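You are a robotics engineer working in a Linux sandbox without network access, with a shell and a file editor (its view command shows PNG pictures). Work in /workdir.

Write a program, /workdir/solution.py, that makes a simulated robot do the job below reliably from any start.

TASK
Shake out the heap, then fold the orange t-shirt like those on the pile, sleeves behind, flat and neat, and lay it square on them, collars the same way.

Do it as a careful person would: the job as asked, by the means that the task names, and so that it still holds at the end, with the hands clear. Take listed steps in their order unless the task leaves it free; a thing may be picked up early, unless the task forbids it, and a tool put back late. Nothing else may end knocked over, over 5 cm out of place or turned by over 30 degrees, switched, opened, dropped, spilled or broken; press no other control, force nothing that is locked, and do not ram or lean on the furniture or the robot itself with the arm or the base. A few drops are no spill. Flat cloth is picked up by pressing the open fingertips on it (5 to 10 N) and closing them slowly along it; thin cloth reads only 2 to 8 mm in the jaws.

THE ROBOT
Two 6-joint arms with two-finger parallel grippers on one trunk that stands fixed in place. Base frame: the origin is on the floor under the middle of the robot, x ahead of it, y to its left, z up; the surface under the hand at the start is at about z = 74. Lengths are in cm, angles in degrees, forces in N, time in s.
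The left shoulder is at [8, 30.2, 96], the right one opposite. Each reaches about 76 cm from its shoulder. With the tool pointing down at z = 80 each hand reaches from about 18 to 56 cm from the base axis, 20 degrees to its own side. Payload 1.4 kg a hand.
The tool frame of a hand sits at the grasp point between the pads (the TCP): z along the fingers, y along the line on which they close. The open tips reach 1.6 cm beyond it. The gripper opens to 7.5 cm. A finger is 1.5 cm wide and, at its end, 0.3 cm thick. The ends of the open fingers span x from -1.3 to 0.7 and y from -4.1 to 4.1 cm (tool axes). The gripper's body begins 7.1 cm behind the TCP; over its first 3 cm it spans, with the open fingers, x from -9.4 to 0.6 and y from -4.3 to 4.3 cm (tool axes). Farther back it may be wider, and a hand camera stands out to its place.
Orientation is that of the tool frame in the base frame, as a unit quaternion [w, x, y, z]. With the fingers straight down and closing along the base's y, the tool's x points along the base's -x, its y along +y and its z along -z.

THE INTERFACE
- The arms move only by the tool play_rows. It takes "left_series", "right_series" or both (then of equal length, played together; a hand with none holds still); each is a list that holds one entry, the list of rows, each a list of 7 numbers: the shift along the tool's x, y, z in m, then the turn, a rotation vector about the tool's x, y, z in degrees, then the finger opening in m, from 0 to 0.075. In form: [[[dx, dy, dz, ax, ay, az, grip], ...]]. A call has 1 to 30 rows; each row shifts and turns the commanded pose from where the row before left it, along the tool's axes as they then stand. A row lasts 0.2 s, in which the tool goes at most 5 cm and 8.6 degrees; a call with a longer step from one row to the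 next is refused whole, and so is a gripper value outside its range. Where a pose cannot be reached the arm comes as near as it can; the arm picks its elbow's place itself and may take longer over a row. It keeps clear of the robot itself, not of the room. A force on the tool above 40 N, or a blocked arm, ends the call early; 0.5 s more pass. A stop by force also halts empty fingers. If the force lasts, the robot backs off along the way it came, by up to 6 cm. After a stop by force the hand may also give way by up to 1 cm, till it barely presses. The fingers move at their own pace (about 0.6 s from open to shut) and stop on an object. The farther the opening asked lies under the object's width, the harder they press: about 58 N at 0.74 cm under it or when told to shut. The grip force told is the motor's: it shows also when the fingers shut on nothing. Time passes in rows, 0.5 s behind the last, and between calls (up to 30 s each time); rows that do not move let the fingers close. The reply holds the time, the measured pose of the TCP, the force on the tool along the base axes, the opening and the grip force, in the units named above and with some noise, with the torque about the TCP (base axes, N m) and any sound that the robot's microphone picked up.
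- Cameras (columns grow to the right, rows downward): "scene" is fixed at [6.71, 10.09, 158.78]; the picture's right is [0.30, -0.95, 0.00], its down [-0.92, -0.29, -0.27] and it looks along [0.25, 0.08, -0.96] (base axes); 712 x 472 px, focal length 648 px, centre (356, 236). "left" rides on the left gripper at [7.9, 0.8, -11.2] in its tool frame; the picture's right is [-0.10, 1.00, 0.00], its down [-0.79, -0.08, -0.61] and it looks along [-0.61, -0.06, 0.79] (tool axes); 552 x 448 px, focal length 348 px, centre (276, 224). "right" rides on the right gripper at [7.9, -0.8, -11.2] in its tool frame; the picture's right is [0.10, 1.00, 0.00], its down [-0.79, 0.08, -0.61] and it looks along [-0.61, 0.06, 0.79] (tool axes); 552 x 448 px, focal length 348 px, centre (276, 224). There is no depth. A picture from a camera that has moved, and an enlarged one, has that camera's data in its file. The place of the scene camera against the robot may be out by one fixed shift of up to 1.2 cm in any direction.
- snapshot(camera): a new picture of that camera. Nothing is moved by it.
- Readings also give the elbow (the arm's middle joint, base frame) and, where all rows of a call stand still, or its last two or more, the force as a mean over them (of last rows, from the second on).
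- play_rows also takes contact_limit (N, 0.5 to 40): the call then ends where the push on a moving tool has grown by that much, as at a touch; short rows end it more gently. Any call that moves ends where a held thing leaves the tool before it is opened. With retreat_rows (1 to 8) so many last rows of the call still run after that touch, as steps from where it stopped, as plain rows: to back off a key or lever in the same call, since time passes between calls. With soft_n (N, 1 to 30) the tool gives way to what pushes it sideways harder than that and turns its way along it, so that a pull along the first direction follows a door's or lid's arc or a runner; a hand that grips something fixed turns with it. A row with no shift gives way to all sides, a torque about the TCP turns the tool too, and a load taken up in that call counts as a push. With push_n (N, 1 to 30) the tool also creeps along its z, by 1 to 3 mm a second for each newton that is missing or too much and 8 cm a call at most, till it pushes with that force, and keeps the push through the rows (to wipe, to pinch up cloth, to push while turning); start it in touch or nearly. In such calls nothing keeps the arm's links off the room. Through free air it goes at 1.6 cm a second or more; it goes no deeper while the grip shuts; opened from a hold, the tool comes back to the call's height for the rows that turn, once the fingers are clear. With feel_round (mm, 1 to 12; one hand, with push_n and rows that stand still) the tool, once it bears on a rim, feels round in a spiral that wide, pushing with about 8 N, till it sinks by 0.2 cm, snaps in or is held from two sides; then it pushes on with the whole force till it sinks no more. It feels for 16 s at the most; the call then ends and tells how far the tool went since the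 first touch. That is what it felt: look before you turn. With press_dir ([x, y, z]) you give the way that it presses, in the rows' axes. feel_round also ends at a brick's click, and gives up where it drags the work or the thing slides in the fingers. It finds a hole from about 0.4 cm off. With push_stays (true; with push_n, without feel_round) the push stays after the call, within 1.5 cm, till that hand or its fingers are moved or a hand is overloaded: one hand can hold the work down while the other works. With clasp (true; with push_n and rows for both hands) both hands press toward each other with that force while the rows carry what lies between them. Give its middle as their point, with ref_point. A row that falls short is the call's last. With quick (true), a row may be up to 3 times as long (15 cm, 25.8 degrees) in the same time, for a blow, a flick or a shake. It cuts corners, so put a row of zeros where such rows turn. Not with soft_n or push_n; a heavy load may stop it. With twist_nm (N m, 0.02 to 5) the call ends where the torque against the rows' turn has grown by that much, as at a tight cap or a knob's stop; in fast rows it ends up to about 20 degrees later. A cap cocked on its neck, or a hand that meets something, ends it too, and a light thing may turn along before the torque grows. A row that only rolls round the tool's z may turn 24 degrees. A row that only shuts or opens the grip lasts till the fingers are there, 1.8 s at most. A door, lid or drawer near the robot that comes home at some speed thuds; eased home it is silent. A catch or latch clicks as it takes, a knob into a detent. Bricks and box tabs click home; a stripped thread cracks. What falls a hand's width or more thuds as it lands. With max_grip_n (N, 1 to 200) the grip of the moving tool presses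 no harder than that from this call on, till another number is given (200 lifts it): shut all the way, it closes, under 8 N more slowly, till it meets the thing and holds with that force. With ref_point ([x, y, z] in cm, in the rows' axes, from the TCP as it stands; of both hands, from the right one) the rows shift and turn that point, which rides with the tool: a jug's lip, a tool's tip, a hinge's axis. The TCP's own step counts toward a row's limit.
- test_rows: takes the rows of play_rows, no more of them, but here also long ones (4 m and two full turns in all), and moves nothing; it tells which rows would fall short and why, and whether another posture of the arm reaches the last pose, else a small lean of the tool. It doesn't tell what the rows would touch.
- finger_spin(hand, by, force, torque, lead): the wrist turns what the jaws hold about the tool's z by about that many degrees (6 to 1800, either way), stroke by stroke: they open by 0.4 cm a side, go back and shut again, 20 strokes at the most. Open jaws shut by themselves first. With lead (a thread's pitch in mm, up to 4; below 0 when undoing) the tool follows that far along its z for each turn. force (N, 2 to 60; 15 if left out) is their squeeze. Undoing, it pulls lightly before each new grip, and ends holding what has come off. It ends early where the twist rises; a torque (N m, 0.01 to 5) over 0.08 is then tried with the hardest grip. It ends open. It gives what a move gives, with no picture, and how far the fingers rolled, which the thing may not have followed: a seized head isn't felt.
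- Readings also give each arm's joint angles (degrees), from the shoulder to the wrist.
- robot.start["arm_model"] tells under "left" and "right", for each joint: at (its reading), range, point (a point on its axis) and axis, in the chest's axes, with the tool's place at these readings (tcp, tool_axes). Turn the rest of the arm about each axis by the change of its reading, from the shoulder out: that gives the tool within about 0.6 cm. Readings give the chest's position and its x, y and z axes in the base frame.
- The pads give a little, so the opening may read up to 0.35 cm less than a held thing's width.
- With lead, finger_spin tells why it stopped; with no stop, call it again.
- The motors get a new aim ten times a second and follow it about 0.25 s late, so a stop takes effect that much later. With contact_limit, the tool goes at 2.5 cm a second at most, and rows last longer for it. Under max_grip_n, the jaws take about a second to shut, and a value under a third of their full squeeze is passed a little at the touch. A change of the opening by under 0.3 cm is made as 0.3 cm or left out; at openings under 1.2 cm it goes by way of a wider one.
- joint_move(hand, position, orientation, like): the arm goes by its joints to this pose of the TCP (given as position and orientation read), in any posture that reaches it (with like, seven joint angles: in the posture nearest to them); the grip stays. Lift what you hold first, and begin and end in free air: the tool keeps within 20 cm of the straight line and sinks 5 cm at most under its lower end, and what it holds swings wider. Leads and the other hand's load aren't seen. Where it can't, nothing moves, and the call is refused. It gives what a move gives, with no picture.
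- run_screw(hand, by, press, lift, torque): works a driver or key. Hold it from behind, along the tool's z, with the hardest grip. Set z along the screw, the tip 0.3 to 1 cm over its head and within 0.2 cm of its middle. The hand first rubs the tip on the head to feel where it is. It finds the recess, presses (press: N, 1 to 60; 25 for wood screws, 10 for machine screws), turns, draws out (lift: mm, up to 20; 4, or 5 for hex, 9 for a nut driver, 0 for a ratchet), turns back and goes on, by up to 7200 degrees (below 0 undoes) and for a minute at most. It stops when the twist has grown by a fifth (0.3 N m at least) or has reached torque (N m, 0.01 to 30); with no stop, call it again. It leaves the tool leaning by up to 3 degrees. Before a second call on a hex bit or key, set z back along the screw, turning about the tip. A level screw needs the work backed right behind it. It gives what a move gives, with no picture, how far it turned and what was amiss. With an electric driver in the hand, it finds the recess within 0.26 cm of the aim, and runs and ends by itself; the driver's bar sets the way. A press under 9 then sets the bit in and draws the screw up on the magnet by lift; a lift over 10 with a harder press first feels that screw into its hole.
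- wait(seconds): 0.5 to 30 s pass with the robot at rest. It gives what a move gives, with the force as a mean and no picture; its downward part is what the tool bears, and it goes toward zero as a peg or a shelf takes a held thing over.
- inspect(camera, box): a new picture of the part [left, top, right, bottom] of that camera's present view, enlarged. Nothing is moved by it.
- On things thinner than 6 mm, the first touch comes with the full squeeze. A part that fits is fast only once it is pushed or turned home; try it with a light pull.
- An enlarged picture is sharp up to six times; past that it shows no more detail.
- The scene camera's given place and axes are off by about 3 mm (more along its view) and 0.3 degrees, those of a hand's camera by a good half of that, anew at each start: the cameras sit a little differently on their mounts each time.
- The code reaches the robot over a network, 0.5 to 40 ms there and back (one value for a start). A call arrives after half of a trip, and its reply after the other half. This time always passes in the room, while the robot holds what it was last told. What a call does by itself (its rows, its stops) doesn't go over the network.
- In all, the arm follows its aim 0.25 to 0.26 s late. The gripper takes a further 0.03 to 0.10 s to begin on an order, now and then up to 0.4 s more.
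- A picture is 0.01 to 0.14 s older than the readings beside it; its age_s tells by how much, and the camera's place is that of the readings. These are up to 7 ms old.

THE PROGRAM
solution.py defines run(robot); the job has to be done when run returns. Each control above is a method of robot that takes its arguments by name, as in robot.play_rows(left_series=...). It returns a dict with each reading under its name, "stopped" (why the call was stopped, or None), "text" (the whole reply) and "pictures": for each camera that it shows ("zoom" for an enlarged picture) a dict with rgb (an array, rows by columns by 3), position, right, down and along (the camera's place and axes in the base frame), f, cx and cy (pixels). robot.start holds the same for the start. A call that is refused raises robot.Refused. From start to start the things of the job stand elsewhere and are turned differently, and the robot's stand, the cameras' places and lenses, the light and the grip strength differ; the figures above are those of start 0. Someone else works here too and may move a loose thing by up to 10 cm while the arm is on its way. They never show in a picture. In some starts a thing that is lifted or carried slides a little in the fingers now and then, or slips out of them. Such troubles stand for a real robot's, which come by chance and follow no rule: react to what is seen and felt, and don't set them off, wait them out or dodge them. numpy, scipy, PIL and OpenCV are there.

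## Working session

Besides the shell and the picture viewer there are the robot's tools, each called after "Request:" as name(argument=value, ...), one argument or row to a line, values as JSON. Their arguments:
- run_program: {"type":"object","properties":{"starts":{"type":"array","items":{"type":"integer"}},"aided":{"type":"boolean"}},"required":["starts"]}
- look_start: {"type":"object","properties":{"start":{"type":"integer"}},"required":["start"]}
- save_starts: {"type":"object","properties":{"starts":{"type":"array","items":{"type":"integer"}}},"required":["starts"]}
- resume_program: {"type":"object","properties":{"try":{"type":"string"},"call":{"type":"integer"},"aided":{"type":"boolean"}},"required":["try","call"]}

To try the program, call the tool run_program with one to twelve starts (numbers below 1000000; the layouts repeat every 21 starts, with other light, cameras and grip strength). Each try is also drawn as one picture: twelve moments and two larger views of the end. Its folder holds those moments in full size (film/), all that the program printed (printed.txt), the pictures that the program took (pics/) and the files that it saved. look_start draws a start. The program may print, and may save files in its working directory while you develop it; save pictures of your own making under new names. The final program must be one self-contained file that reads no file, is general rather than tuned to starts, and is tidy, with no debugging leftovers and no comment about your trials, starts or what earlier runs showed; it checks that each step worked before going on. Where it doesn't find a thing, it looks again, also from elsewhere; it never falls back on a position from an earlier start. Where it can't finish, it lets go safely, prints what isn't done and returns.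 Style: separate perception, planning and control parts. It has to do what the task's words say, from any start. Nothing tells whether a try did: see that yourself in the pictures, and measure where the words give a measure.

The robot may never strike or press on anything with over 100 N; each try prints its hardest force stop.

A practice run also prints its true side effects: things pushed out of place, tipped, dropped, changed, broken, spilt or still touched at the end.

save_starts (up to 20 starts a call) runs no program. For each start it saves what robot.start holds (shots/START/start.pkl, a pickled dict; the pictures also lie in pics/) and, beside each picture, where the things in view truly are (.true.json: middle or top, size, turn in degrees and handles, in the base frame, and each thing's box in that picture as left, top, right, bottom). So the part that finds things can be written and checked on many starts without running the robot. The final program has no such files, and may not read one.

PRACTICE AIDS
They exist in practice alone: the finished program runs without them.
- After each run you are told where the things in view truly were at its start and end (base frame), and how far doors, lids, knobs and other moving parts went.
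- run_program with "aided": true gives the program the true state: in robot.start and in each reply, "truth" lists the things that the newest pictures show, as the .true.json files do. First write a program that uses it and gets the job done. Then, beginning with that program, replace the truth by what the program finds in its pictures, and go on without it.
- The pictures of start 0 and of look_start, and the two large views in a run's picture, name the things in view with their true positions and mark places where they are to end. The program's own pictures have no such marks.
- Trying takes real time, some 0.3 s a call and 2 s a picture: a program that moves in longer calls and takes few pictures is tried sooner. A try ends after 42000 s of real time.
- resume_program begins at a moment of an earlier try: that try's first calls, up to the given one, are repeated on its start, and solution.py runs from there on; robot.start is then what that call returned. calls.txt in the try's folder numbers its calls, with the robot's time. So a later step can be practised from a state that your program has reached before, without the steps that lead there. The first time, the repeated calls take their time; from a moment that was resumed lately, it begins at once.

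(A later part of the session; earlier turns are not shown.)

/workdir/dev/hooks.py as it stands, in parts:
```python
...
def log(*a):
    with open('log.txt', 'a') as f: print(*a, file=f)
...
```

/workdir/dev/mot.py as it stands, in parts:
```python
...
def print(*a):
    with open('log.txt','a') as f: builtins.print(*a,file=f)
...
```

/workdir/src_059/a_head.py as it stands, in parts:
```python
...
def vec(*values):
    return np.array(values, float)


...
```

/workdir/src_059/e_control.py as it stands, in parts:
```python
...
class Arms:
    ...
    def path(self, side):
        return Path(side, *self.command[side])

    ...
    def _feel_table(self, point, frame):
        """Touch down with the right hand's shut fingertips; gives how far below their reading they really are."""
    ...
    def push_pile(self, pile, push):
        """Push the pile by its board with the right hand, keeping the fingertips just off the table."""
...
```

View /workdir/tmp/m.png

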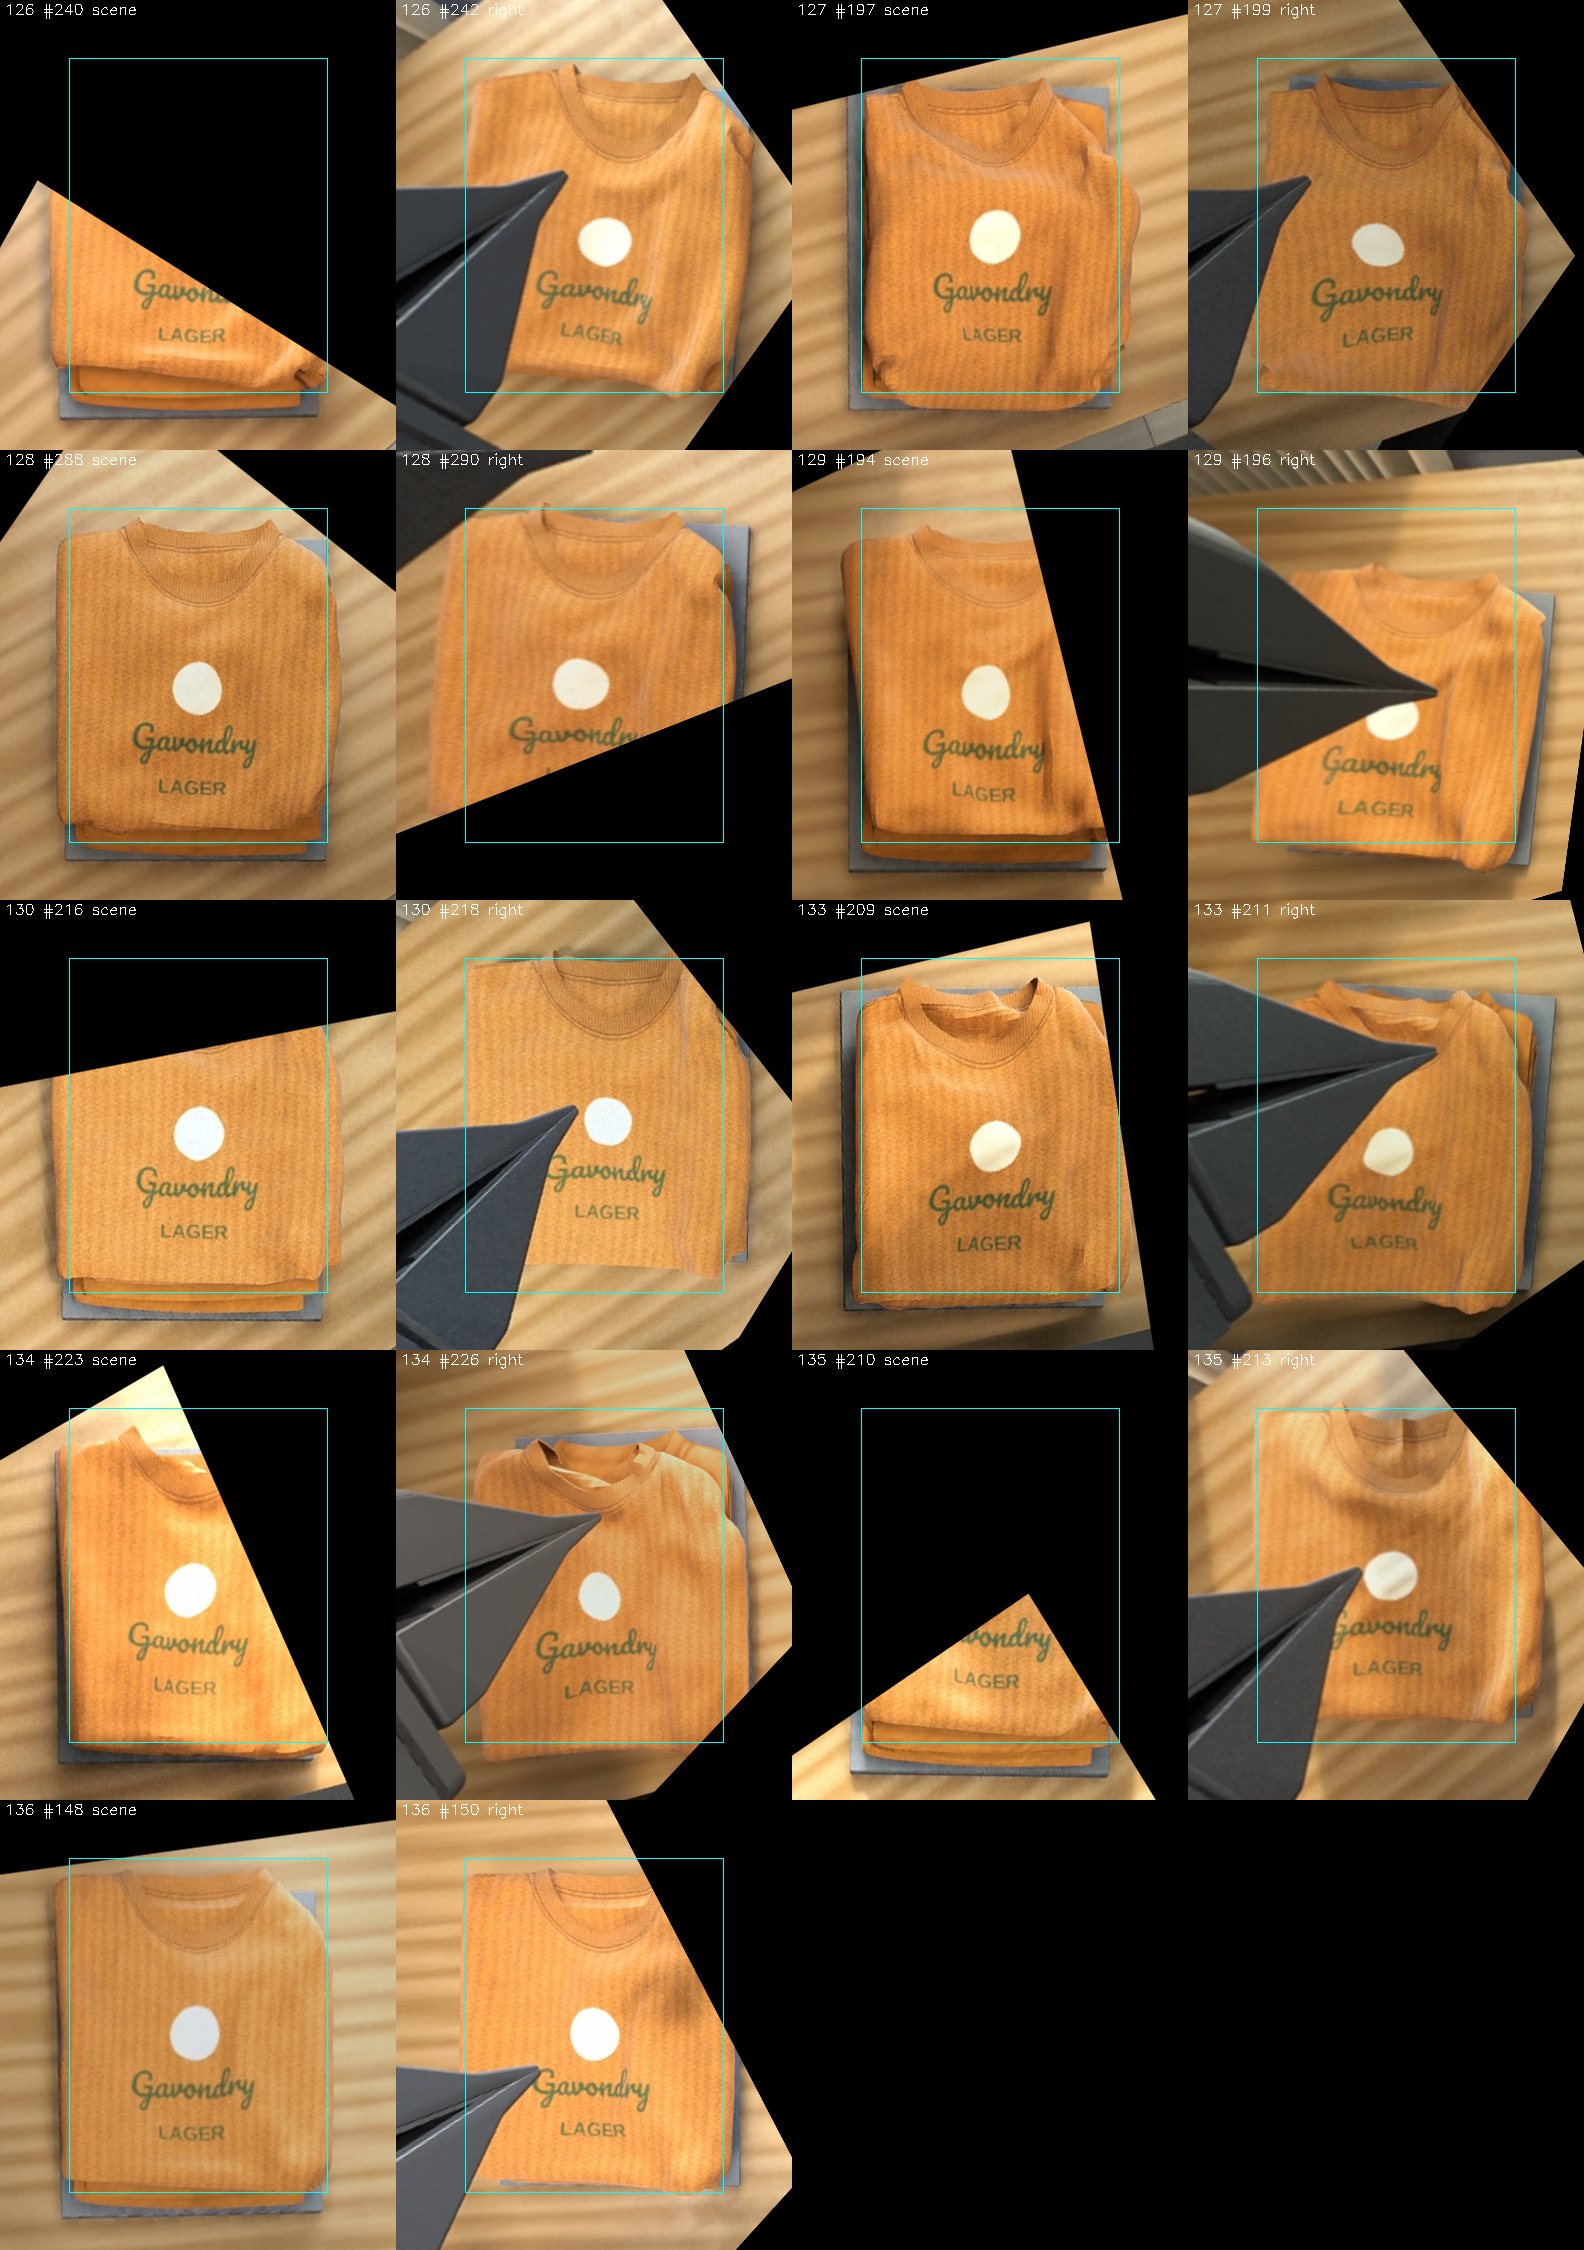

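```bash
cd /workdir; grep -E "push|step|sag|pile \(|top dot|P7" runs/059_start129/log.txt | sed -n '/push \[/,$p' | sed -E 's/ T \[\[.*top [0-9.]+//; s/\[push_pile<[a-z_<]*\] [0-9]+s//' | awk '/step/{next} {print}' | cut -c1-130 | uniq -f3 | head -48
```

```text
   push [-15.  -15.5   0.    1.   21. ] (48.1,-16.5,-15.2) 2.02
   push cost 5.75
#130 [travel<_feel_table<push_pile] 4s t=219.1 | r [ 37.3 -53.2  80.7] e[-0.7  0.1  0.8] 1d F[ 0 -1  2] g0.0
#131 [_feel_table<push_pile<move_pile] 2s t=221.1 | r [ 37.5 -53.4  76.2] e[ 0.1 -0.5  1.6] 1d F[-2  1  5] g0.0
   sag 0.34
#132  t=222.0 | r [ 37.5 -53.1  76.1] e[-0.2 -1.2 -0.2] 2d F[ 3 -7  1] g0.0
#133  t=222.9 | r [ 36.9 -50.4  76. ] e[-0.2 -1.  -0.3] 1d F[ 4 -6 -1] g0.0
#134  t=224.0 | r [ 34.8 -46.2  76. ] e[-0.2 -0.9 -0.5] 2d F[ 3 -5 -4] g0.0
#135  t=225.1 | r [ 32.7 -42.   76.2] e[-0.6 -0.1 -0.5] 1d F[ 2 -2 -3] g0.0
#136  t=226.3 | r [ 31.2 -38.6  76.4] e[-0.8 -0.1 -0.3] 2d F[ 3 -3 -2] g0.0
#137  t=227.4 | r [ 30.2 -35.1  76.4] e[-0.7 -0.2 -0.2] 2d F[ 2 -3 -3] g0.0
#138  t=228.5 | r [ 29.4 -31.5  76.2] e[-0.7 -0.2 -0.3] 2d F[ 3 -3 -3] g0.0
#139  t=229.6 | r [ 29.2 -27.8  76.2] e[-0.5 -0.2 -0.3] 1d F[ 2 -2 -1] g0.0
#140  t=231.2 | r [ 29.4 -32.   88.9] e[ 0.9 -0.1 -0.4] 2d F[ 0  1 -1] g0.0
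#144 see right P78 [50.1, -26.3] 8.0 P76 [49.4, -25.8] 5.0 P74 [49.9, -26.1] 6.0
   pile (49.8,-26.9,5.5) 0.35
   top dot [-2.3  0.6]
   push [-11.2 -15.5   0.    1.   13. ] (49.2,-16.4,-10.8) 3.19
   push cost 5.36
#149 [travel<_feel_table<push_pile] 3s t=242.1 | r [ 38.6 -47.5  80.7] e[-0.7  0.1  0.9] 1d F[ 0 -1  0] g0.0
#150 [_feel_table<push_pile<move_pile] 1s t=244.0 | r [ 38.8 -47.6  76. ] e[ 0.2 -0.3  1.3] 1d F[ 0 -1  4] g0.0
   sag 0.16
#151  t=244.9 | r [ 38.8 -46.9  76. ] e[-0.4 -0.7 -0.2] 1d F[ 2 -6  2] g0.0
#152  t=245.8 | r [ 38.5 -44.   75.9] e[-0.5 -0.3 -0.5] 1d F[ 3 -4 -1] g0.0
#153  t=246.9 | r [ 37.4 -40.2  76.1] e[-0.3 -0.7 -0.4] 1d F[ 3 -4 -2] g0.0
#154  t=247.9 | r [ 36.4 -37.1  76.2] e[-0.2 -0.9 -0.4] 2d F[ 3 -4 -2] g0.0
#155  t=248.9 | r [ 35.5 -33.8  76.2] e[-0.4 -0.9 -0.5] 2d F[ 3 -5 -2] g0.0
#156  t=249.8 | r [ 34.7 -30.4  76.1] e[-0.7 -0.9 -0.6] 3d F[ 2 -4 -2] g0.0
#157  t=251.3 | r [ 35.1 -34.1  89. ] e[ 0.6 -0.2 -0.5] 2d F[ 1  0 -1] g0.0
#161 see right P78 [51.3, -17.9] -10.0 P76 [50.8, -17.2] -12.0 P74 [51.2, -17.6] -11.0
   pile (51.1,-18.4,-11.5) 0.6
   top dot [-2.8  0. ]
#165 see left P76 [50.8, -17.2] -12.0 P74 [51.2, -17.6] -11.0 P78 [51.3, -17.9] -10.0
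#173 see scene P78 [51.3, -17.9] -10.0 P76 [50.8, -17.2] -12.0 P74 [51.2, -17.6] -11.0
   pile (51.1,-17.4,-9.1) 0.77
   top dot [-2.2 -0.2]
   push [-3.8 15.5  0.  -1.  23. ] (50.2,-40.5,2.8) 72.28
   push cost 7.53
#203 [travel<_feel_table<push_pile] 5s t=330.3 | r [49.5  2.4 80. ] e[-0.5 -0.2  0.5] 2d F[-1  0  0] g0.0
#204 [_feel_table<push_pile<move_pile] 1s t=332.2 | r [49.2  2.2 74.8] e[0.2 0.4 1.4] 1d F[-1 -2  1] g0.0
   sag -0.76
#205  t=333.2 | r [49.2  1.7 74.5] e[-0.5  0.7 -0.9] 1d F[ 4  9 -2] g0.0
#206  t=334.1 | r [48.7 -1.4 74.5] e[-0.7  0.  -1.2] 2d F[ 4  6 -3] g0.0
#207  t=335.2 | r [48.1 -4.6 75.1] e[-0.2  1.5 -0.9] 2d F[ 5  7 -2] g0.0
#208  t=336.3 | r [47.7 -9.  75.6] e[ 0.2  0.9 -0.7] 1d F[ 4  6 -3] g0.0
#209  t=337.5 | r [ 47.  -12.8  75.7] e[ 0.1  0.9 -0.7] 1d F[ 5  5 -2] g0.0
#210  t=338.6 | r [ 45.6 -16.9  75.7] e[-0.6  0.6 -0.7] 1d F[ 4  4 -2] g0.0
#211  t=339.7 | r [ 45.  -20.9  75.6] e[-0.7  0.4 -0.8] 1d F[ 2  4 -2] g0.0
```

```bash
cd /workdir; grep -B9 "TROUBLE job" runs/059_start128/log.txt | sed -E 's/ P7.*//' | cut -c1-260; grep -B11 "TROUBLE job" runs/059_start137/log.txt | sed -E 's/ P7.*//' | cut -c1-260; echo; grep -h "press_and_close<pinch<fold_across" runs/05[89]*/log.txt | cut -d'|' -f2-; grep -h -A4 "^   ridge" runs/059*/log.txt | grep "carry<fold_across" | awk 'NR%4==3' | cut -d'|' -f2-
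```

```text
   spread (21.1,14.5,3.2) 46.01 [47.8 -1. ]
#145 [travel<hover<pinch] 3s t=245.6 | l [51.3 36.9 78.3] e[-0.3 -0.2  0.7] 1d F[0 0 1] g4.49 | r [53.8 -5.5 78.3] e[-0.1 -0.4  0.9] 1d F[ 1 -1  1] g4.46
#146 see left T [[21.0, 36.8, 74.2], [23.8, -7.7, 74.2], [76.5, 3.7, 75.3], [73.0, 37.9, 74.7]] neck [87.8, 18.6, 74.2] open 0.88 top 77.1
   hover l [51.6 37.1] c3 yaw -266 lean 0 shift [ 0.3 -0. ]
#147 see right
   hover r [53.9 -4.4] c3 yaw -267 lean 22 shift [ 1.1 -0.2]
#148 [press_and_close<pinch<fold_across] 9s t=246.9 | l [51.  36.9 77.3] e[ 2.4 -0.2  4.6] 5d F[-4 -1  0] g4.49 | r [52.6 -5.7 76.6] e[2.7 0.9 5. ] 5d F[-7 -3  0] g4.46
    ! stops so far: 1, the hardest at 40 N
    ! stopped in row 3 (right hand): the force on the tool passed its limit at 40 N (the readings are from after the stop); the commanded pose is now the measured one
   TROUBLE job a move ended early: stopped in row 3 (right hand): the force on the tool passed its limit at 40 N (the readings are from after the stop); the commanded pose is now the measured one
   dot 1.08 [69.6 16.8 74.4]
   spread (22.2,15.0,3.6) 46.54 [47.2 -1. ]
#206 [travel<hover<pinch] 5s t=319.1 | l [52.4 37.7 78.5] e[-0.  -0.3  0.9] 1d F[0 0 2] g4.46 | r [54.5 -4.9 78.3] e[-0.6 -0.1  0.9] 1d F[1 0 0] g4.5
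#207 see left T [[22.0, 35.9, 74.2], [22.5, -6.6, 74.3], [77.8, 3.5, 75.5], [78.8, 42.7, 74.7]] neck [88.8, 17.8, 74.2] open 0.89 top 77.3
   hover l [52.4 38. ] c4 yaw -265 lean 0 shift [ 0.4 -0.3]
#208 see right
   hover r [55.1 -4. ] c4 yaw -267 lean 30 shift [-0.5 -0.9]
#209 [press_and_close<pinch<fold_across] 74s t=322.8 | l [50.8 37.7 75.6] e[ 1.5 -0.5  3. ] 3d F[-1  1 11] g0.17 | r [55.3 -4.4 75.9] e[2.7 1.7 5.1] 9d F[ 1  0 10] g0.47
   ridge Ridge(half=np.float64(20.73520506435129), twists=(np.float64(91.6802686592012), np.float64(89.19802234583722)))
#210 [carry<fold_across<fold] 36s t=324.5 | l [51.1 37.3 80.6] e[ -2.8   0.  -23.3] 23d F[-1  0 -2] g0.0 | r [53.1 -4.2 80.3] e[ -3.   -0.6 -23.3] 28d F[ 0  0 -2] g0.25
    ! stopped in row 5 (left hand): the held thing left the tool; the commanded pose is now the measured one
   TROUBLE job a move ended early: stopped in row 5 (left hand): the held thing left the tool; the commanded pose is now the measured one

 l [52.  38.9 75.7] e[ 2.6 -0.3  3.2] 5d F[-1 -1  9] g0.42 | r [53.6 -4.8 75.7] e[2.1 1.7 4.3] 6d F[-5 -1 10] g0.46
 l [51.4 36.4 75.7] e[ 2.6 -0.1  3. ] 5d F[3 0 8] g0.21 | r [53.2 -5.9 75.8] e[2.5 1.4 4.2] 6d F[-6 -3 10] g0.68
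 l [50.7 37.7 75.6] e[ 1.7 -0.1  3. ] 4d F[ 2  0 10] g0.37 | r [55.  -5.6 75.9] e[2.6 1.8 4.7] 8d F[-6 -2  9] g0.44
 l [50.1 38.9 75.6] e[ 1.7 -0.   3. ] 4d F[-1 -1  9] g0.3 | r [55.4 -3.6 76. ] e[2.9 2.2 5. ] 9d F[ 6  2 13] g0.57
 l [56.3 33.7 75.9] e[1.6 0.1 3.9] 4d F[-3  0 10] g0.2 | r [49.7 -8.4 75.8] e[2.3 0.  3.5] 5d F[ 3  2 10] g0.4
 l [55.5 35.7 75.7] e[ 2.5 -0.2  3.5] 6d F[2 0 9] g0.42 | r [54.  -6.9 75.8] e[2.2 1.3 4.3] 6d F[ 2  1 11] g0.46
 l [51.9 36.4 75.6] e[ 1.7 -0.4  3.1] 4d F[ 1  0 10] g0.49 | r [55.1 -5.9 75.9] e[2.4 1.6 4.8] 7d F[-8 -3 10] g0.42
 l [50.5 37.8 75.6] e[ 1.8 -0.1  3. ] 4d F[-2  0  9] g0.46 | r [50.7 -6.2 75.7] e[1.7 0.8 3.7] 5d F[ 2  0 10] g0.53
 l [53.  37.8 75.5] e[ 2.4 -0.1  3.1] 5d F[-2  0  8] g0.3 | r [54.5 -5.3 75.9] e[2.4 1.8 4.5] 7d F[ 3  2 11] g0.49
 l [51.1 40.1 75.6] e[2.2 0.1 3. ] 5d F[ 1  1 10] g0.2 | r [54.2 -4.9 75.6] e[2.5 1.6 4.4] 7d F[-5 -2  9] g0.53
 l [53.  38.  75.7] e[ 2.8 -0.1  3.3] 7d F[ 7  2 10] g0.19 | r [52.3 -6.1 75.7] e[1.6 1.3 4.1] 5d F[-3 -1 11] g0.49
 l [52.7 37.4 75.7] e[2.7 0.1 3.2] 6d F[2 1 9] g0.28 | r [52.6 -6.4 75.6] e[1.6 1.4 4. ] 5d F[ 2  1 11] g0.4
 l [51.  36.9 77.3] e[ 2.4 -0.2  4.6] 5d F[-4 -1  0] g4.49 | r [52.6 -5.7 76.6] e[2.7 0.9 5. ] 5d F[-7 -3  0] g4.46
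 l [52.4 37.  75.6] e[ 2.6 -0.2  3.1] 6d F[ 4  0 10] g0.42 | r [53.6 -6.2 75.8] e[2.1 0.9 4.4] 5d F[ 0 -1 12] g0.47
 l [52.1 37.2 75.8] e[ 2.6 -0.1  3.2] 6d F[-1  0  9] g0.18 | r [52.8 -6.5 76. ] e[2.4 1.2 4.2] 6d F[ 3  1 11] g0.18
 l [52.4 36.5 75.6] e[ 2.4 -0.3  3.1] 5d F[0 1 9] g0.32 | r [53.2 -5.8 75.9] e[2.5 1.6 4.3] 7d F[-4 -2 10] g0.25
 l [53.1 35.4 75.6] e[ 2.5 -0.1  3.1] 5d F[-4 -1  9] g0.5 | r [52.4 -8.1 75.6] e[1.3 1.1 3.8] 4d F[ 5  3 12] g0.46
 l [53.1 37.5 75.6] e[2.1 0.1 3.2] 5d F[ 3  2 10] g0.48 | r [52.8 -8.4 75.4] e[1.5 1.3 3.8] 5d F[ 1  1 11] g0.25
 l [51.8 37.7 75.7] e[2.6 0.2 3.1] 6d F[ 1  1 10] g0.31 | r [51.3 -5.5 75.8] e[1.9 1.1 3.9] 5d F[-1  0 10] g0.34
 l [53.  37.1 75.6] e[ 2.4 -0.2  3.2] 5d F[-2 -1  8] g0.44 | r [53.9 -6.1 75.9] e[2.7 0.9 4.4] 7d F[ 4  1 11] g0.51
 l [54.5 36.8 75.7] e[ 2.7 -0.3  3.4] 6d F[5 1 9] g0.26 | r [54.1 -6.  75.8] e[2.5 1.7 4.3] 7d F[-5 -1 10] g0.3
 l [50.8 37.7 75.6] e[ 1.5 -0.5  3. ] 3d F[-1  1 11] g0.17 | r [55.3 -4.4 75.9] e[2.7 1.7 5.1] 9d F[ 1  0 10] g0.47
 l [ 80.2  28.1 109.5] e[-0.3 -1.6 -0.8] 4d F[-12  -1  -1] g0.17 | r [ 51.5  -6.9 112.4] e[-0.9  0.4  0.9] 2d F[0 1 0] g0.46
 l [ 80.   28.4 110.4] e[-0.3 -1.2  0. ] 3d F[-10  -1  -1] g0.28 | r [ 51.7  -6.7 111.9] e[-0.8  0.4  0.4] 2d F[-2  0 -2] g0.25
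 l [ 54.9  37.  102.8] e[ 1.   0.2 -1.1] 1d F[ 2  0 -1] g0.18 | r [ 54.8  -5.6 102.1] e[-0.   0.3 -1.7] 2d F[ 0 -1 -2] g0.18
 l [ 54.3  36.  102.7] e[ 0.1 -0.3 -1.3] 1d F[ 1 -1 -1] g0.32 | r [ 54.6  -4.3 102.2] e[ 0.   0.7 -1.5] 2d F[ 0  0 -2] g0.25
 l [ 56.3  35.5 103. ] e[ 1.1  0.1 -0.9] 1d F[ 2  1 -1] g0.48 | r [ 55.   -6.5 102.5] e[ 0.1  0.6 -1.2] 1d F[-1  1  0] g0.42
 l [ 55.5  38.  102.8] e[ 0.5  0.  -1.1] 1d F[ 0  0 -1] g0.28 | r [ 55.2  -6.  101.8] e[-0.2  0.6 -1.9] 3d F[ 0  0 -2] g0.25
 l [ 53.5  37.8 102.6] e[ 0.7 -0.1 -1.3] 1d F[ 2 -1 -1] g0.31 | r [ 53.3  -4.2 102.3] e[-0.   0.3 -1.4] 2d F[ 0  0 -2] g0.34
 l [ 55.   36.4 102.7] e[ 0.3  0.  -1.2] 1d F[ 4  0 -1] g0.41 | r [ 55.8  -5.2 102.3] e[ 0.2  0.6 -1.5] 2d F[6 4 2] g0.31
 l [ 56.3  36.8 102.3] e[ 0.4  0.1 -1.5] 2d F[ 0 -1 -2] g0.26 | r [ 55.8  -4.7 101.8] e[-0.1  0.4 -1.8] 2d F[1 1 0] g0.3
 l [51.1 37.3 80.6] e[ -2.8   0.  -23.3] 23d F[-1  0 -2] g0.0 | r [53.1 -4.2 80.3] e[ -3.   -0.6 -23.3] 28d F[ 0  0 -2] g0.25
```

```bash
cd /workdir; sed -n '/^#211/,$p' runs/059_start129/log.txt | grep -v step | sed -E 's/ T \[\[.*neck/ neck/; s/\[push_pile<[a-z_<]*\] [0-9]+s//' | cut -c1-150; grep -E "pile \(|top dot|P7" runs/059_start129/log.txt | sed -E 's/ T \[\[.*top [0-9.]+//' | head -8;  for s in 126 128 132 136; do grep -oE "\] [0-9]+s t=[0-9.]+" runs/059_start$s/log.txt | awk '{s+=$2; t=$3} END {print s, t}'; done
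```

```text
#211  t=339.7 | r [ 45.  -20.9  75.6] e[-0.7  0.4 -0.8] 1d F[ 2  4 -2] g0.0
#212  t=340.8 | r [ 44.6 -24.7  75.8] e[-0.7  0.5 -0.7] 1d F[ 4  3 -2] g0.0
#213  t=342.4 | r [ 45.6 -20.4  88.7] e[ 0.6  0.3 -0.5] 1d F[ 0 -1 -1] g0.0
#214 [travel<park<fit_pile] 2s t=344.7 | r [ 17.6 -53.4  99.4] e[-0.6 -0.5 -0.6] 2d F[-1  0 -2] g4.52
#215 see scene neck [69.1, -33.8, 79.4] open 0.3 top 82.5
#216 [travel<look_at<fit_pile] 2s t=346.3 | r [ 47.4 -33.2 109. ] e[-0.5  0.3 -0. ] 5d F[-4  2 -3] g0.0
#217 see right neck [69.1, -33.8, 79.4] open 0.3 top 82.5 P78 [53.3, -37.5] 16.0 P76 [52.6, -37.2] 13.0 P74 [50.9, -20.6] -9.0
#218 see right(zoom)
   pile (51.5,-35.2,13.6) 0.58
   dot 0.66 [ 51.7 -25.4  81.9]
#219 [travel<look_down<find_print] 3s t=348.6 | r [ 46.  -35.3  90.8] e[-0.2  0.3  0.9] 4d F[ 0 -1  1] g7.48
#220 see right
   dot 1.05 [ 48.7 -36.4  81.9]
   top dot [-2.7 -0.5]
   push [  0.  -15.5   0.    1.    7. ] (50.1,-29.5,13.6) 2.81
   push cost 8.79
#221 [travel<_feel_table<push_pile] 3s t=351.1 | r [ 54.6 -56.7  80. ] e[-0.9 -0.2  0.6] 2d F[0 0 0] g0.0
#222 [_feel_table<push_pile<move_pile] 24s t=353.0 | r [ 54.3 -56.3  75.6] e[-0.2 -0.4  2.3] 1d F[-6  2  5] g0.0
   sag 0.08
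#223  t=354.0 | r [ 54.5 -56.2  75.5] e[-0.6 -1.2 -0.3] 1d F[ 4 -9 -1] g0.0
#224  t=354.9 | r [ 53.8 -52.8  75.2] e[-0.7 -0.3 -0.8] 1d F[ 4 -6 -2] g0.0
#225  t=356.0 | r [ 52.9 -48.9  75.5] e[-0.6 -0.7 -0.8] 1d F[ 4 -5 -3] g0.0
#226  t=357.0 | r [ 52.1 -45.5  75.3] e[-0.6 -0.8 -1.1] 1d F[ 4 -5 -3] g0.0
#227  t=358.6 | r [ 54.1 -49.3  89. ] e[ 0.4 -0.1 -0.3] 2d F[ 0  0 -1] g0.0
#228 [travel<park<fit_pile] 1s t=360.2 | r [ 18.8 -53.5 100. ] e[ 0.6 -0.6  0.1] 2d F[ 2 -2  2] g4.54
#229 see scene neck [69.1, -28.7, 79.1] open 0.3 top 83.1
#230 [travel<look_at<fit_pile] 2s t=362.2 | r [ 44.4 -15.5 109.3] e[-1.   0.   0.3] 3d F[-5 -2 -4] g0.0
#231 see right neck [69.1, -28.7, 79.1] open 0.3 top 83.1 P74 [50.9, -20.5] -9.0 P78 [52.9, -30.8] 10.0 P76 [52.4, -30.8] 7.0
   pile (51.2,-30.2,9.5) 0.41
#232 [travel<look_at<fit_pile] 3s t=365.2 | r [ 51.7 -38.9 107.9] e[-0.4  0.5 -1.1] 5d F[8 1 4] g0.0
#233 see right neck [69.1, -28.7, 79.1] open 0.3 top 83.1 P78 [52.9, -30.8] 10.0 P76 [52.4, -30.8] 7.0 P74 [50.9, -20.5] -9.0
   pile (50.4,-29.4,4.2) 0.61
   dot 0.38 [ 47.  -20.2  81.9]
#234 [travel<look_down<find_print] 3s t=367.7 | r [ 45.2 -30.3  90.7] e[ 0.3 -0.7  0.8] 4d F[0 0 1] g7.5
#235 see right
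   dot 1.08 [ 48.5 -30.2  81.9]
   top dot [-1.9 -0.5]
#236 [travel<park<tidy_up] 2s t=369.4 | r [ 18.4 -53.5  99.8] e[ 0.2 -0.6 -0.1] 2d F[-1 -2  1] g4.5
#237 see scene neck [69.1, -28.7, 79.1] open 0.3 top 83.1
   LOCAL end own [[17.7, 11.3], [10.2, -4.5], [3.0, 1.1], [11.0, -0.1], [18.0, 0.5]] box [[-14.8, -15.7], [15.2, -14.9], [15.8, 17.1], [-16.1, 11.2]] 
#4 see right P78 [49.6, -30.2] 17.0 P76 [48.8, -29.8] 14.0 P74 [49.4, -30.0] 15.0
   pile (48.5,-30.8,13.9) 0.55
#14 see scene P78 [49.6, -30.2] 17.0 P76 [48.8, -29.8] 14.0 P74 [49.4, -30.0] 15.0
#16 see left P78 [49.6, -30.2] 17.0 P76 [48.8, -29.8] 14.0 P74 [49.4, -30.0] 15.0
#26 see right P76 [48.8, -29.8] 14.0 P74 [49.4, -30.0] 15.0 P78 [49.6, -30.2] 17.0
#34 see scene P78 [49.6, -30.2] 17.0 P76 [48.8, -29.8] 14.0 P74 [49.4, -30.0] 15.0
#37 see scene P78 [49.6, -30.2] 17.0 P76 [48.8, -29.8] 14.0 P74 [49.4, -30.0] 15.0
#42 see right P76 [48.8, -29.8] 14.0 P74 [49.4, -30.0] 15.0 P78 [49.6, -30.2] 17.0
5446 t=434.3
6455 t=520.5
8621 t=675.4
4016 t=289.1
```

View /workdir/runs/059_start129/film.png

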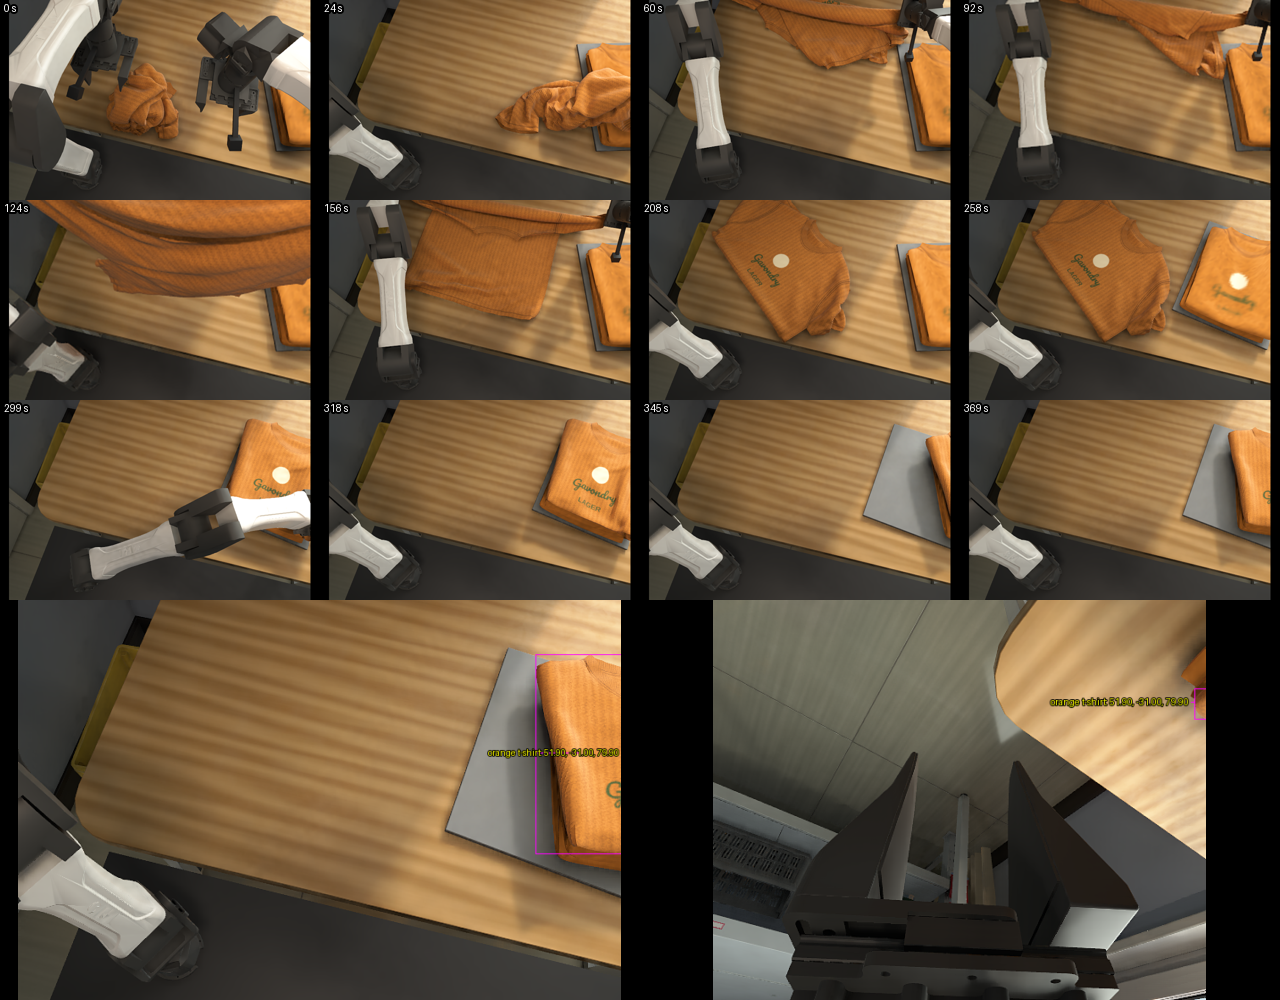

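```bash
cd /workdir; cat > tmp/pc4.py <<'E'
import sys,re; sys.path.insert(0,'/workdir/dev')
from off import *
rows=[]
for f in sorted(glob.glob('/workdir/runs/0[456]*_start*/log.txt')):
    T=open(f).read()
    for blk in T.split('   push [')[1:]:
        p=vec(*map(float,blk.split(']')[0].split()))
        m=re.search(r'\[_feel_table.*\| r \[(.*?)\] e\[(.*?)\].*F\[(.*?)\].*\n   sag (\S+)',blk)
        if not m: continue
        z0=float(m[1].split()[2]); S=re.findall(r'\[push_pile.*\| r \[(.*?)\] e\[(.*?)\].*F\[(.*?)\].*\n   step',blk)
        rows.append((p[3],float(m[4]),f"{f[14:17]}_{f[23:26]} n{p[3]:+.0f} sag {m[4]:>5} F{m[3].split()[2]:>2} e{m[2].split()[2]} | "+' '.join(f"{float(a.split()[2])-z0:+.1f}/{c.split()[2]}" for a,b,c in S)))
for r in sorted(rows):
    if int(r[2][:3])>=52: print(r[2])
E
python3 tmp/pc4.py
```

```text
059_129 n-1 sag -0.76 F 1 e1.4 | -0.3/-2 -0.3/-3 +0.3/-2 +0.8/-3 +0.9/-2 +0.9/-2 +0.8/-2 +1.0/-2
058_116 n-1 sag -0.27 F 4 e1.4 | +0.1/2 +0.1/0 +0.1/0 +0.1/-2 +0.2/-1 +0.2/-3
059_127 n-1 sag -0.19 F 3 e1.4 | +0.1/1 +0.0/0 +0.1/-1 +0.1/-2 +0.2/-2 +0.1/-2 +0.3/-2 +0.3/-3
059_126 n-1 sag -0.18 F 4 e1.8 | +0.1/0 +0.0/-1 +0.1/-3 +0.2/-3 +0.5/-3 +0.5/-2 +0.5/-4
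054_107 n-1 sag -0.02 F 2 e1.9 | -0.2/-1 -0.2/-3 +0.2/-2 +0.7/-3 +0.7/-1 +0.7/0 -0.2/-4
058_123 n-1 sag  0.01 F 5 e1.4 | +0.0/-1 +0.0/0 -0.1/-2 +0.0/0
058_122 n-1 sag  0.07 F 4 e1.8 | +0.1/0 +0.0/-1 +0.1/-2 +0.1/-1 +0.3/-2 +0.3/-3
058_123 n-1 sag  0.08 F 5 e1.7 | +0.1/0 +0.1/0 +0.1/0 +0.2/-2 +0.3/-1 +0.6/-3 +0.5/-2 +0.4/-3
059_135 n-1 sag  0.09 F 6 e2.2 | +0.1/0 +0.1/-1 -0.1/-1 -0.1/-3 -0.2/-2 -0.1/-2
052_97/ n-1 sag   0.1 F 5 e1.6 | +0.2/1 +0.2/1 +0.1/0 +0.1/-1 +0.2/-1 +0.2/-2 +0.1/-3
059_133 n-1 sag   0.1 F 6 e1.7 | +0.0/0 +0.0/0 +0.1/-1 +0.1/-2 +0.2/-2 +0.3/-4 +0.4/-3
052_93/ n-1 sag  0.12 F 4 e2.2 | +0.1/0 +0.1/-1 +0.0/-2 +0.0/-2 +0.0/-2 +0.4/-4
052_90/ n-1 sag  0.17 F 5 e2.2 | +0.1/-1 +0.0/-1 +0.0/-1 +0.1/-2 +0.1/-3 +0.4/-3 +0.6/-3
054_102 n-1 sag  0.17 F 5 e1.6 | +0.1/1 +0.1/0 +0.0/-1 +0.1/-1 +0.2/-2 +0.3/-2 +0.2/-2 +0.2/-2 +0.2/-2
054_111 n-1 sag  0.18 F 5 e2.2 | +0.1/-1 +0.1/0 +0.1/-2 +0.1/-3 +0.3/-3 +0.8/-2
054_101 n-1 sag  0.19 F 5 e2. | +0.1/0 +0.1/0 +0.1/-2 +0.1/-2 +0.5/-3 +0.9/0 +0.9/2
052_94/ n-1 sag  0.21 F 5 e2.3 | +0.0/0 +0.0/0 +0.0/-2 +0.0/-2 +0.1/-3 +0.1/-3 +0.1/-3 +0.1/-3
054_107 n-1 sag  0.21 F 2 e1.6 | -0.2/-1 +0.1/-2 +0.5/-2 +0.7/0 +0.7/0
058_125 n-1 sag  0.21 F 6 e2.2 | +0.1/2 +0.1/0 +0.1/1 +0.1/-1 +0.1/-2 +0.1/-3 +0.3/-2
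058_124 n-1 sag  0.23 F 7 e1.7 | +0.1/2 +0.1/1 +0.0/0 -0.1/0 -0.1/-2 +0.1/-2 +0.1/-4 +0.2/-2 +0.7/-1
058_121 n-1 sag  0.24 F 6 e2. | +0.0/0 +0.0/1 +0.0/-1 -0.1/-3 +0.0/-2 +0.2/-4 +0.2/-3 +0.3/-3
059_136 n-1 sag  0.24 F 6 e2.3 | +0.1/0 +0.0/-1 +0.0/-2 +0.1/-3 +0.0/-1 +0.0/-2 +0.0/-3 +0.2/-3
059_134 n-1 sag  0.25 F 5 e1.8 | +0.0/2 +0.0/1 +0.0/0 +0.0/-2 +0.0/-2 +0.1/-3 +0.5/-2
054_103 n-1 sag  0.26 F 4 e1.8 | +0.1/2 +0.1/1 +0.0/0 -0.1/-1 -0.1/-1 +0.1/-2 +0.2/-3 +0.8/1 +0.7/4
058_113 n-1 sag  0.27 F 5 e1.8 | +0.0/1 +0.0/2 +0.0/-1 +0.0/0 -0.1/-2 +0.3/-3 +0.3/-3
052_89/ n-1 sag  0.31 F 6 e2. | +0.0/0 +0.0/1 -0.1/-1 -0.1/-2 -0.1/-3 +0.0/-3 +0.0/-3
052_100 n-1 sag  0.32 F 5 e2. | +0.1/1 +0.0/1 +0.0/0 +0.0/0 +0.0/-2 +0.2/-2 +0.3/-3 +0.2/-3 +0.1/-2
054_109 n-1 sag  0.37 F 6 e2.3 | +0.1/2 +0.1/0 +0.0/0 +0.0/0 +0.0/0 +0.0/-1
052_88/ n-1 sag  0.41 F 5 e2.3 | +0.1/1 +0.1/1 +0.0/1 +0.0/-1 +0.0/-1 +0.0/0 -0.1/-2
059_130 n-1 sag  0.42 F 6 e2.4 | +0.1/1 +0.1/0 +0.0/0 +0.0/1 +0.0/0 +0.0/0 -0.1/-2
058_115 n-1 sag  0.44 F 6 e2.6 | +0.1/-1 +0.0/0 +0.0/-1 -0.1/-2 -0.2/-1 -0.2/-2
054_110 n-1 sag  0.64 F 8 e2.3 | +0.1/3 +0.1/2 +0.0/2 -0.1/3 -0.2/4 -0.2/5 -0.3/4
054_111 n+0 sag -0.11 F 8 e0.6 | +0.0/12 +0.0/26
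052_94/ n+1 sag -0.29 F 4 e0.7 | +0.1/4 +0.1/0 +0.0/2
059_136 n+1 sag -0.28 F 4 e1.5 | +0.1/1 +0.1/1 +0.0/0 -0.1/-1 -0.1/0 -0.1/-2 +0.0/-2
058_115 n+1 sag -0.22 F 4 e1.6 | +0.1/1 +0.0/1 +0.1/-1 +0.0/-1 +0.0/0 +0.0/-3 +0.0/-3
052_94/ n+1 sag -0.19 F 4 e1.5 | +0.1/2 +0.0/2 +0.0/-1 +0.0/-2 +0.0/-2 +0.1/-2 +0.1/-3
052_88/ n+1 sag -0.17 F 2 e0.6 | -0.1/0 +0.0/-2 +0.1/-2 +0.1/-3 +0.1/-3 +0.2/-2 +0.1/-2
058_125 n+1 sag -0.16 F 4 e0.8 | +0.0/-2 +0.0/0 +0.0/0 +0.0/-2 +0.2/-2 +0.1/-2 +0.1/-2
058_118 n+1 sag -0.12 F 1 e0.9 | -0.3/-3 -0.1/-2 +0.3/-2 +0.2/-2 +0.3/-2 +0.3/-3 +0.2/-1
054_103 n+1 sag -0.06 F 5 e1.3 | +0.1/2 +0.0/2 +0.0/1 +0.0/-2 +0.1/-2 +0.1/-1 +0.2/-1 +0.1/-2 +0.2/-3
052_90/ n+1 sag -0.05 F 2 e0.9 | +0.0/0 -0.1/-2 +0.2/-2 +0.0/-2 +0.2/-3 +0.1/-3 +0.2/-3
052_93/ n+1 sag -0.05 F 4 e0.8 | +0.0/2 +0.0/0 +0.0/-1 +0.0/-2 +0.1/-2 +0.1/-3
059_133 n+1 sag -0.05 F 4 e1.1 | +0.0/2 +0.0/-1 +0.0/-2 +0.0/-3 +0.1/-2 +0.1/-2 +0.0/-2
058_123 n+1 sag -0.04 F 2 e1.2 | +0.0/-2 +0.0/0 +0.3/-1 +0.0/-2 +0.2/-1 +0.3/-4 +0.1/-2 +0.0/-3 +0.2/-3
052_97/ n+1 sag -0.01 F 2 e1. | -0.4/-2 +0.0/-2 +0.4/-2 +0.6/-2 +0.5/2 +0.6/4 +0.6/9
058_124 n+1 sag -0.01 F 2 e1.3 | +0.1/1 +0.1/0 +0.0/-1 +0.1/-2 +0.3/-3 +0.2/-2 +0.3/-2 +0.3/-1
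059_130 n+1 sag -0.01 F 2 e0.8 | -0.1/-3 +0.1/-2 +0.1/-2 +0.0/-2 +0.2/-3 +0.3/-3 +0.1/-3
059_135 n+1 sag  -0.0 F 3 e0.9 | +0.1/-2 +0.1/-2 +0.1/-3 +0.2/-2 +0.1/-2 +0.1/-2
054_111 n+1 sag  0.01 F 2 e1.1 | +0.1/2 +0.0/-1 -0.1/-2 +0.0/-3 +0.1/-3 +0.2/-3
052_89/ n+1 sag  0.02 F 2 e1.2 | +0.0/-1 +0.0/-2 +0.2/-2 +0.3/-1 +0.4/-2 +0.2/-2 +0.4/-2 +0.5/2
059_134 n+1 sag  0.03 F 4 e1.2 | +0.0/0 +0.0/-1 -0.1/-2 +0.1/-1 +0.2/-2 +0.0/-2 +0.2/-2
054_109 n+1 sag  0.04 F 2 e0.9 | -0.2/-2 +0.2/-3 +0.1/-2 +0.1/-3 +0.0/-3 +0.2/-3 +0.1/-2
054_110 n+1 sag  0.04 F 1 e1.3 | -0.2/0 -0.1/-2 +0.2/-3 +0.1/-2 +0.1/-2 +0.3/-2 +0.1/-2
058_113 n+1 sag  0.05 F 6 e1.1 | +0.0/1 +0.0/0 +0.0/-2 +0.1/-3 +0.2/-2 +0.2/-2 +0.2/-3
059_126 n+1 sag  0.05 F 4 e0.9 | +0.1/-2 +0.0/-1 +0.0/-3 +0.0/-2 +0.3/-3 +0.1/-2 +0.1/-4
058_116 n+1 sag  0.06 F 5 e0.9 | +0.0/-1 +0.0/-3 +0.0/-1 +0.0/-3 +0.2/-3 +0.3/-2
054_102 n+1 sag  0.07 F 1 e1.4 | -0.1/0 +0.0/-2 +0.2/-2 +0.1/-2 +0.2/-2 +0.2/-2 +0.2/-2 +0.2/-1
059_129 n+1 sag  0.08 F 5 e2.3 | -0.1/-1 -0.4/-2 -0.1/-3 -0.3/-3
054_101 n+1 sag  0.11 F 2 e1.2 | +0.0/-2 +0.1/-2 +0.1/-2 +0.3/-3 +0.4/-2 +0.1/-3 +0.2/-2
058_121 n+1 sag  0.12 F 5 e1.6 | +0.1/1 +0.1/1 +0.0/1 +0.0/-2 +0.0/-3 +0.2/-2 +0.4/-2 +0.4/-3
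052_100 n+1 sag  0.13 F 3 e1.6 | +0.1/-1 +0.0/-1 +0.0/-2 +0.1/-2 +0.2/-2 +0.2/-2 +0.2/-2 +0.1/-2 +0.2/-3
058_122 n+1 sag  0.13 F 2 e1.1 | -0.1/-3 +0.2/-2 +0.2/-3 +0.2/-3 +0.1/-2 +0.2/-3 +0.6/4
059_127 n+1 sag  0.16 F 5 e1.3 | +0.1/-2 +0.0/0 +0.0/-2 +0.2/-3 +0.4/-1 +0.3/-3 +0.2/-2 +0.2/-2
059_129 n+1 sag  0.16 F 4 e1.3 | +0.0/2 -0.1/-1 +0.1/-2 +0.2/-2 +0.2/-2 +0.1/-2
059_129 n+1 sag  0.34 F 5 e1.6 | -0.1/1 -0.2/-1 -0.2/-4 +0.0/-3 +0.2/-2 +0.2/-3 +0.0/-3 +0.0/-1
054_107 n+1 sag  0.72 F 2 e1.8 | -0.1/-2 -0.1/-2 -0.3/-2 -0.3/-2 -0.3/-2 -0.3/-1 -0.4/-2
```

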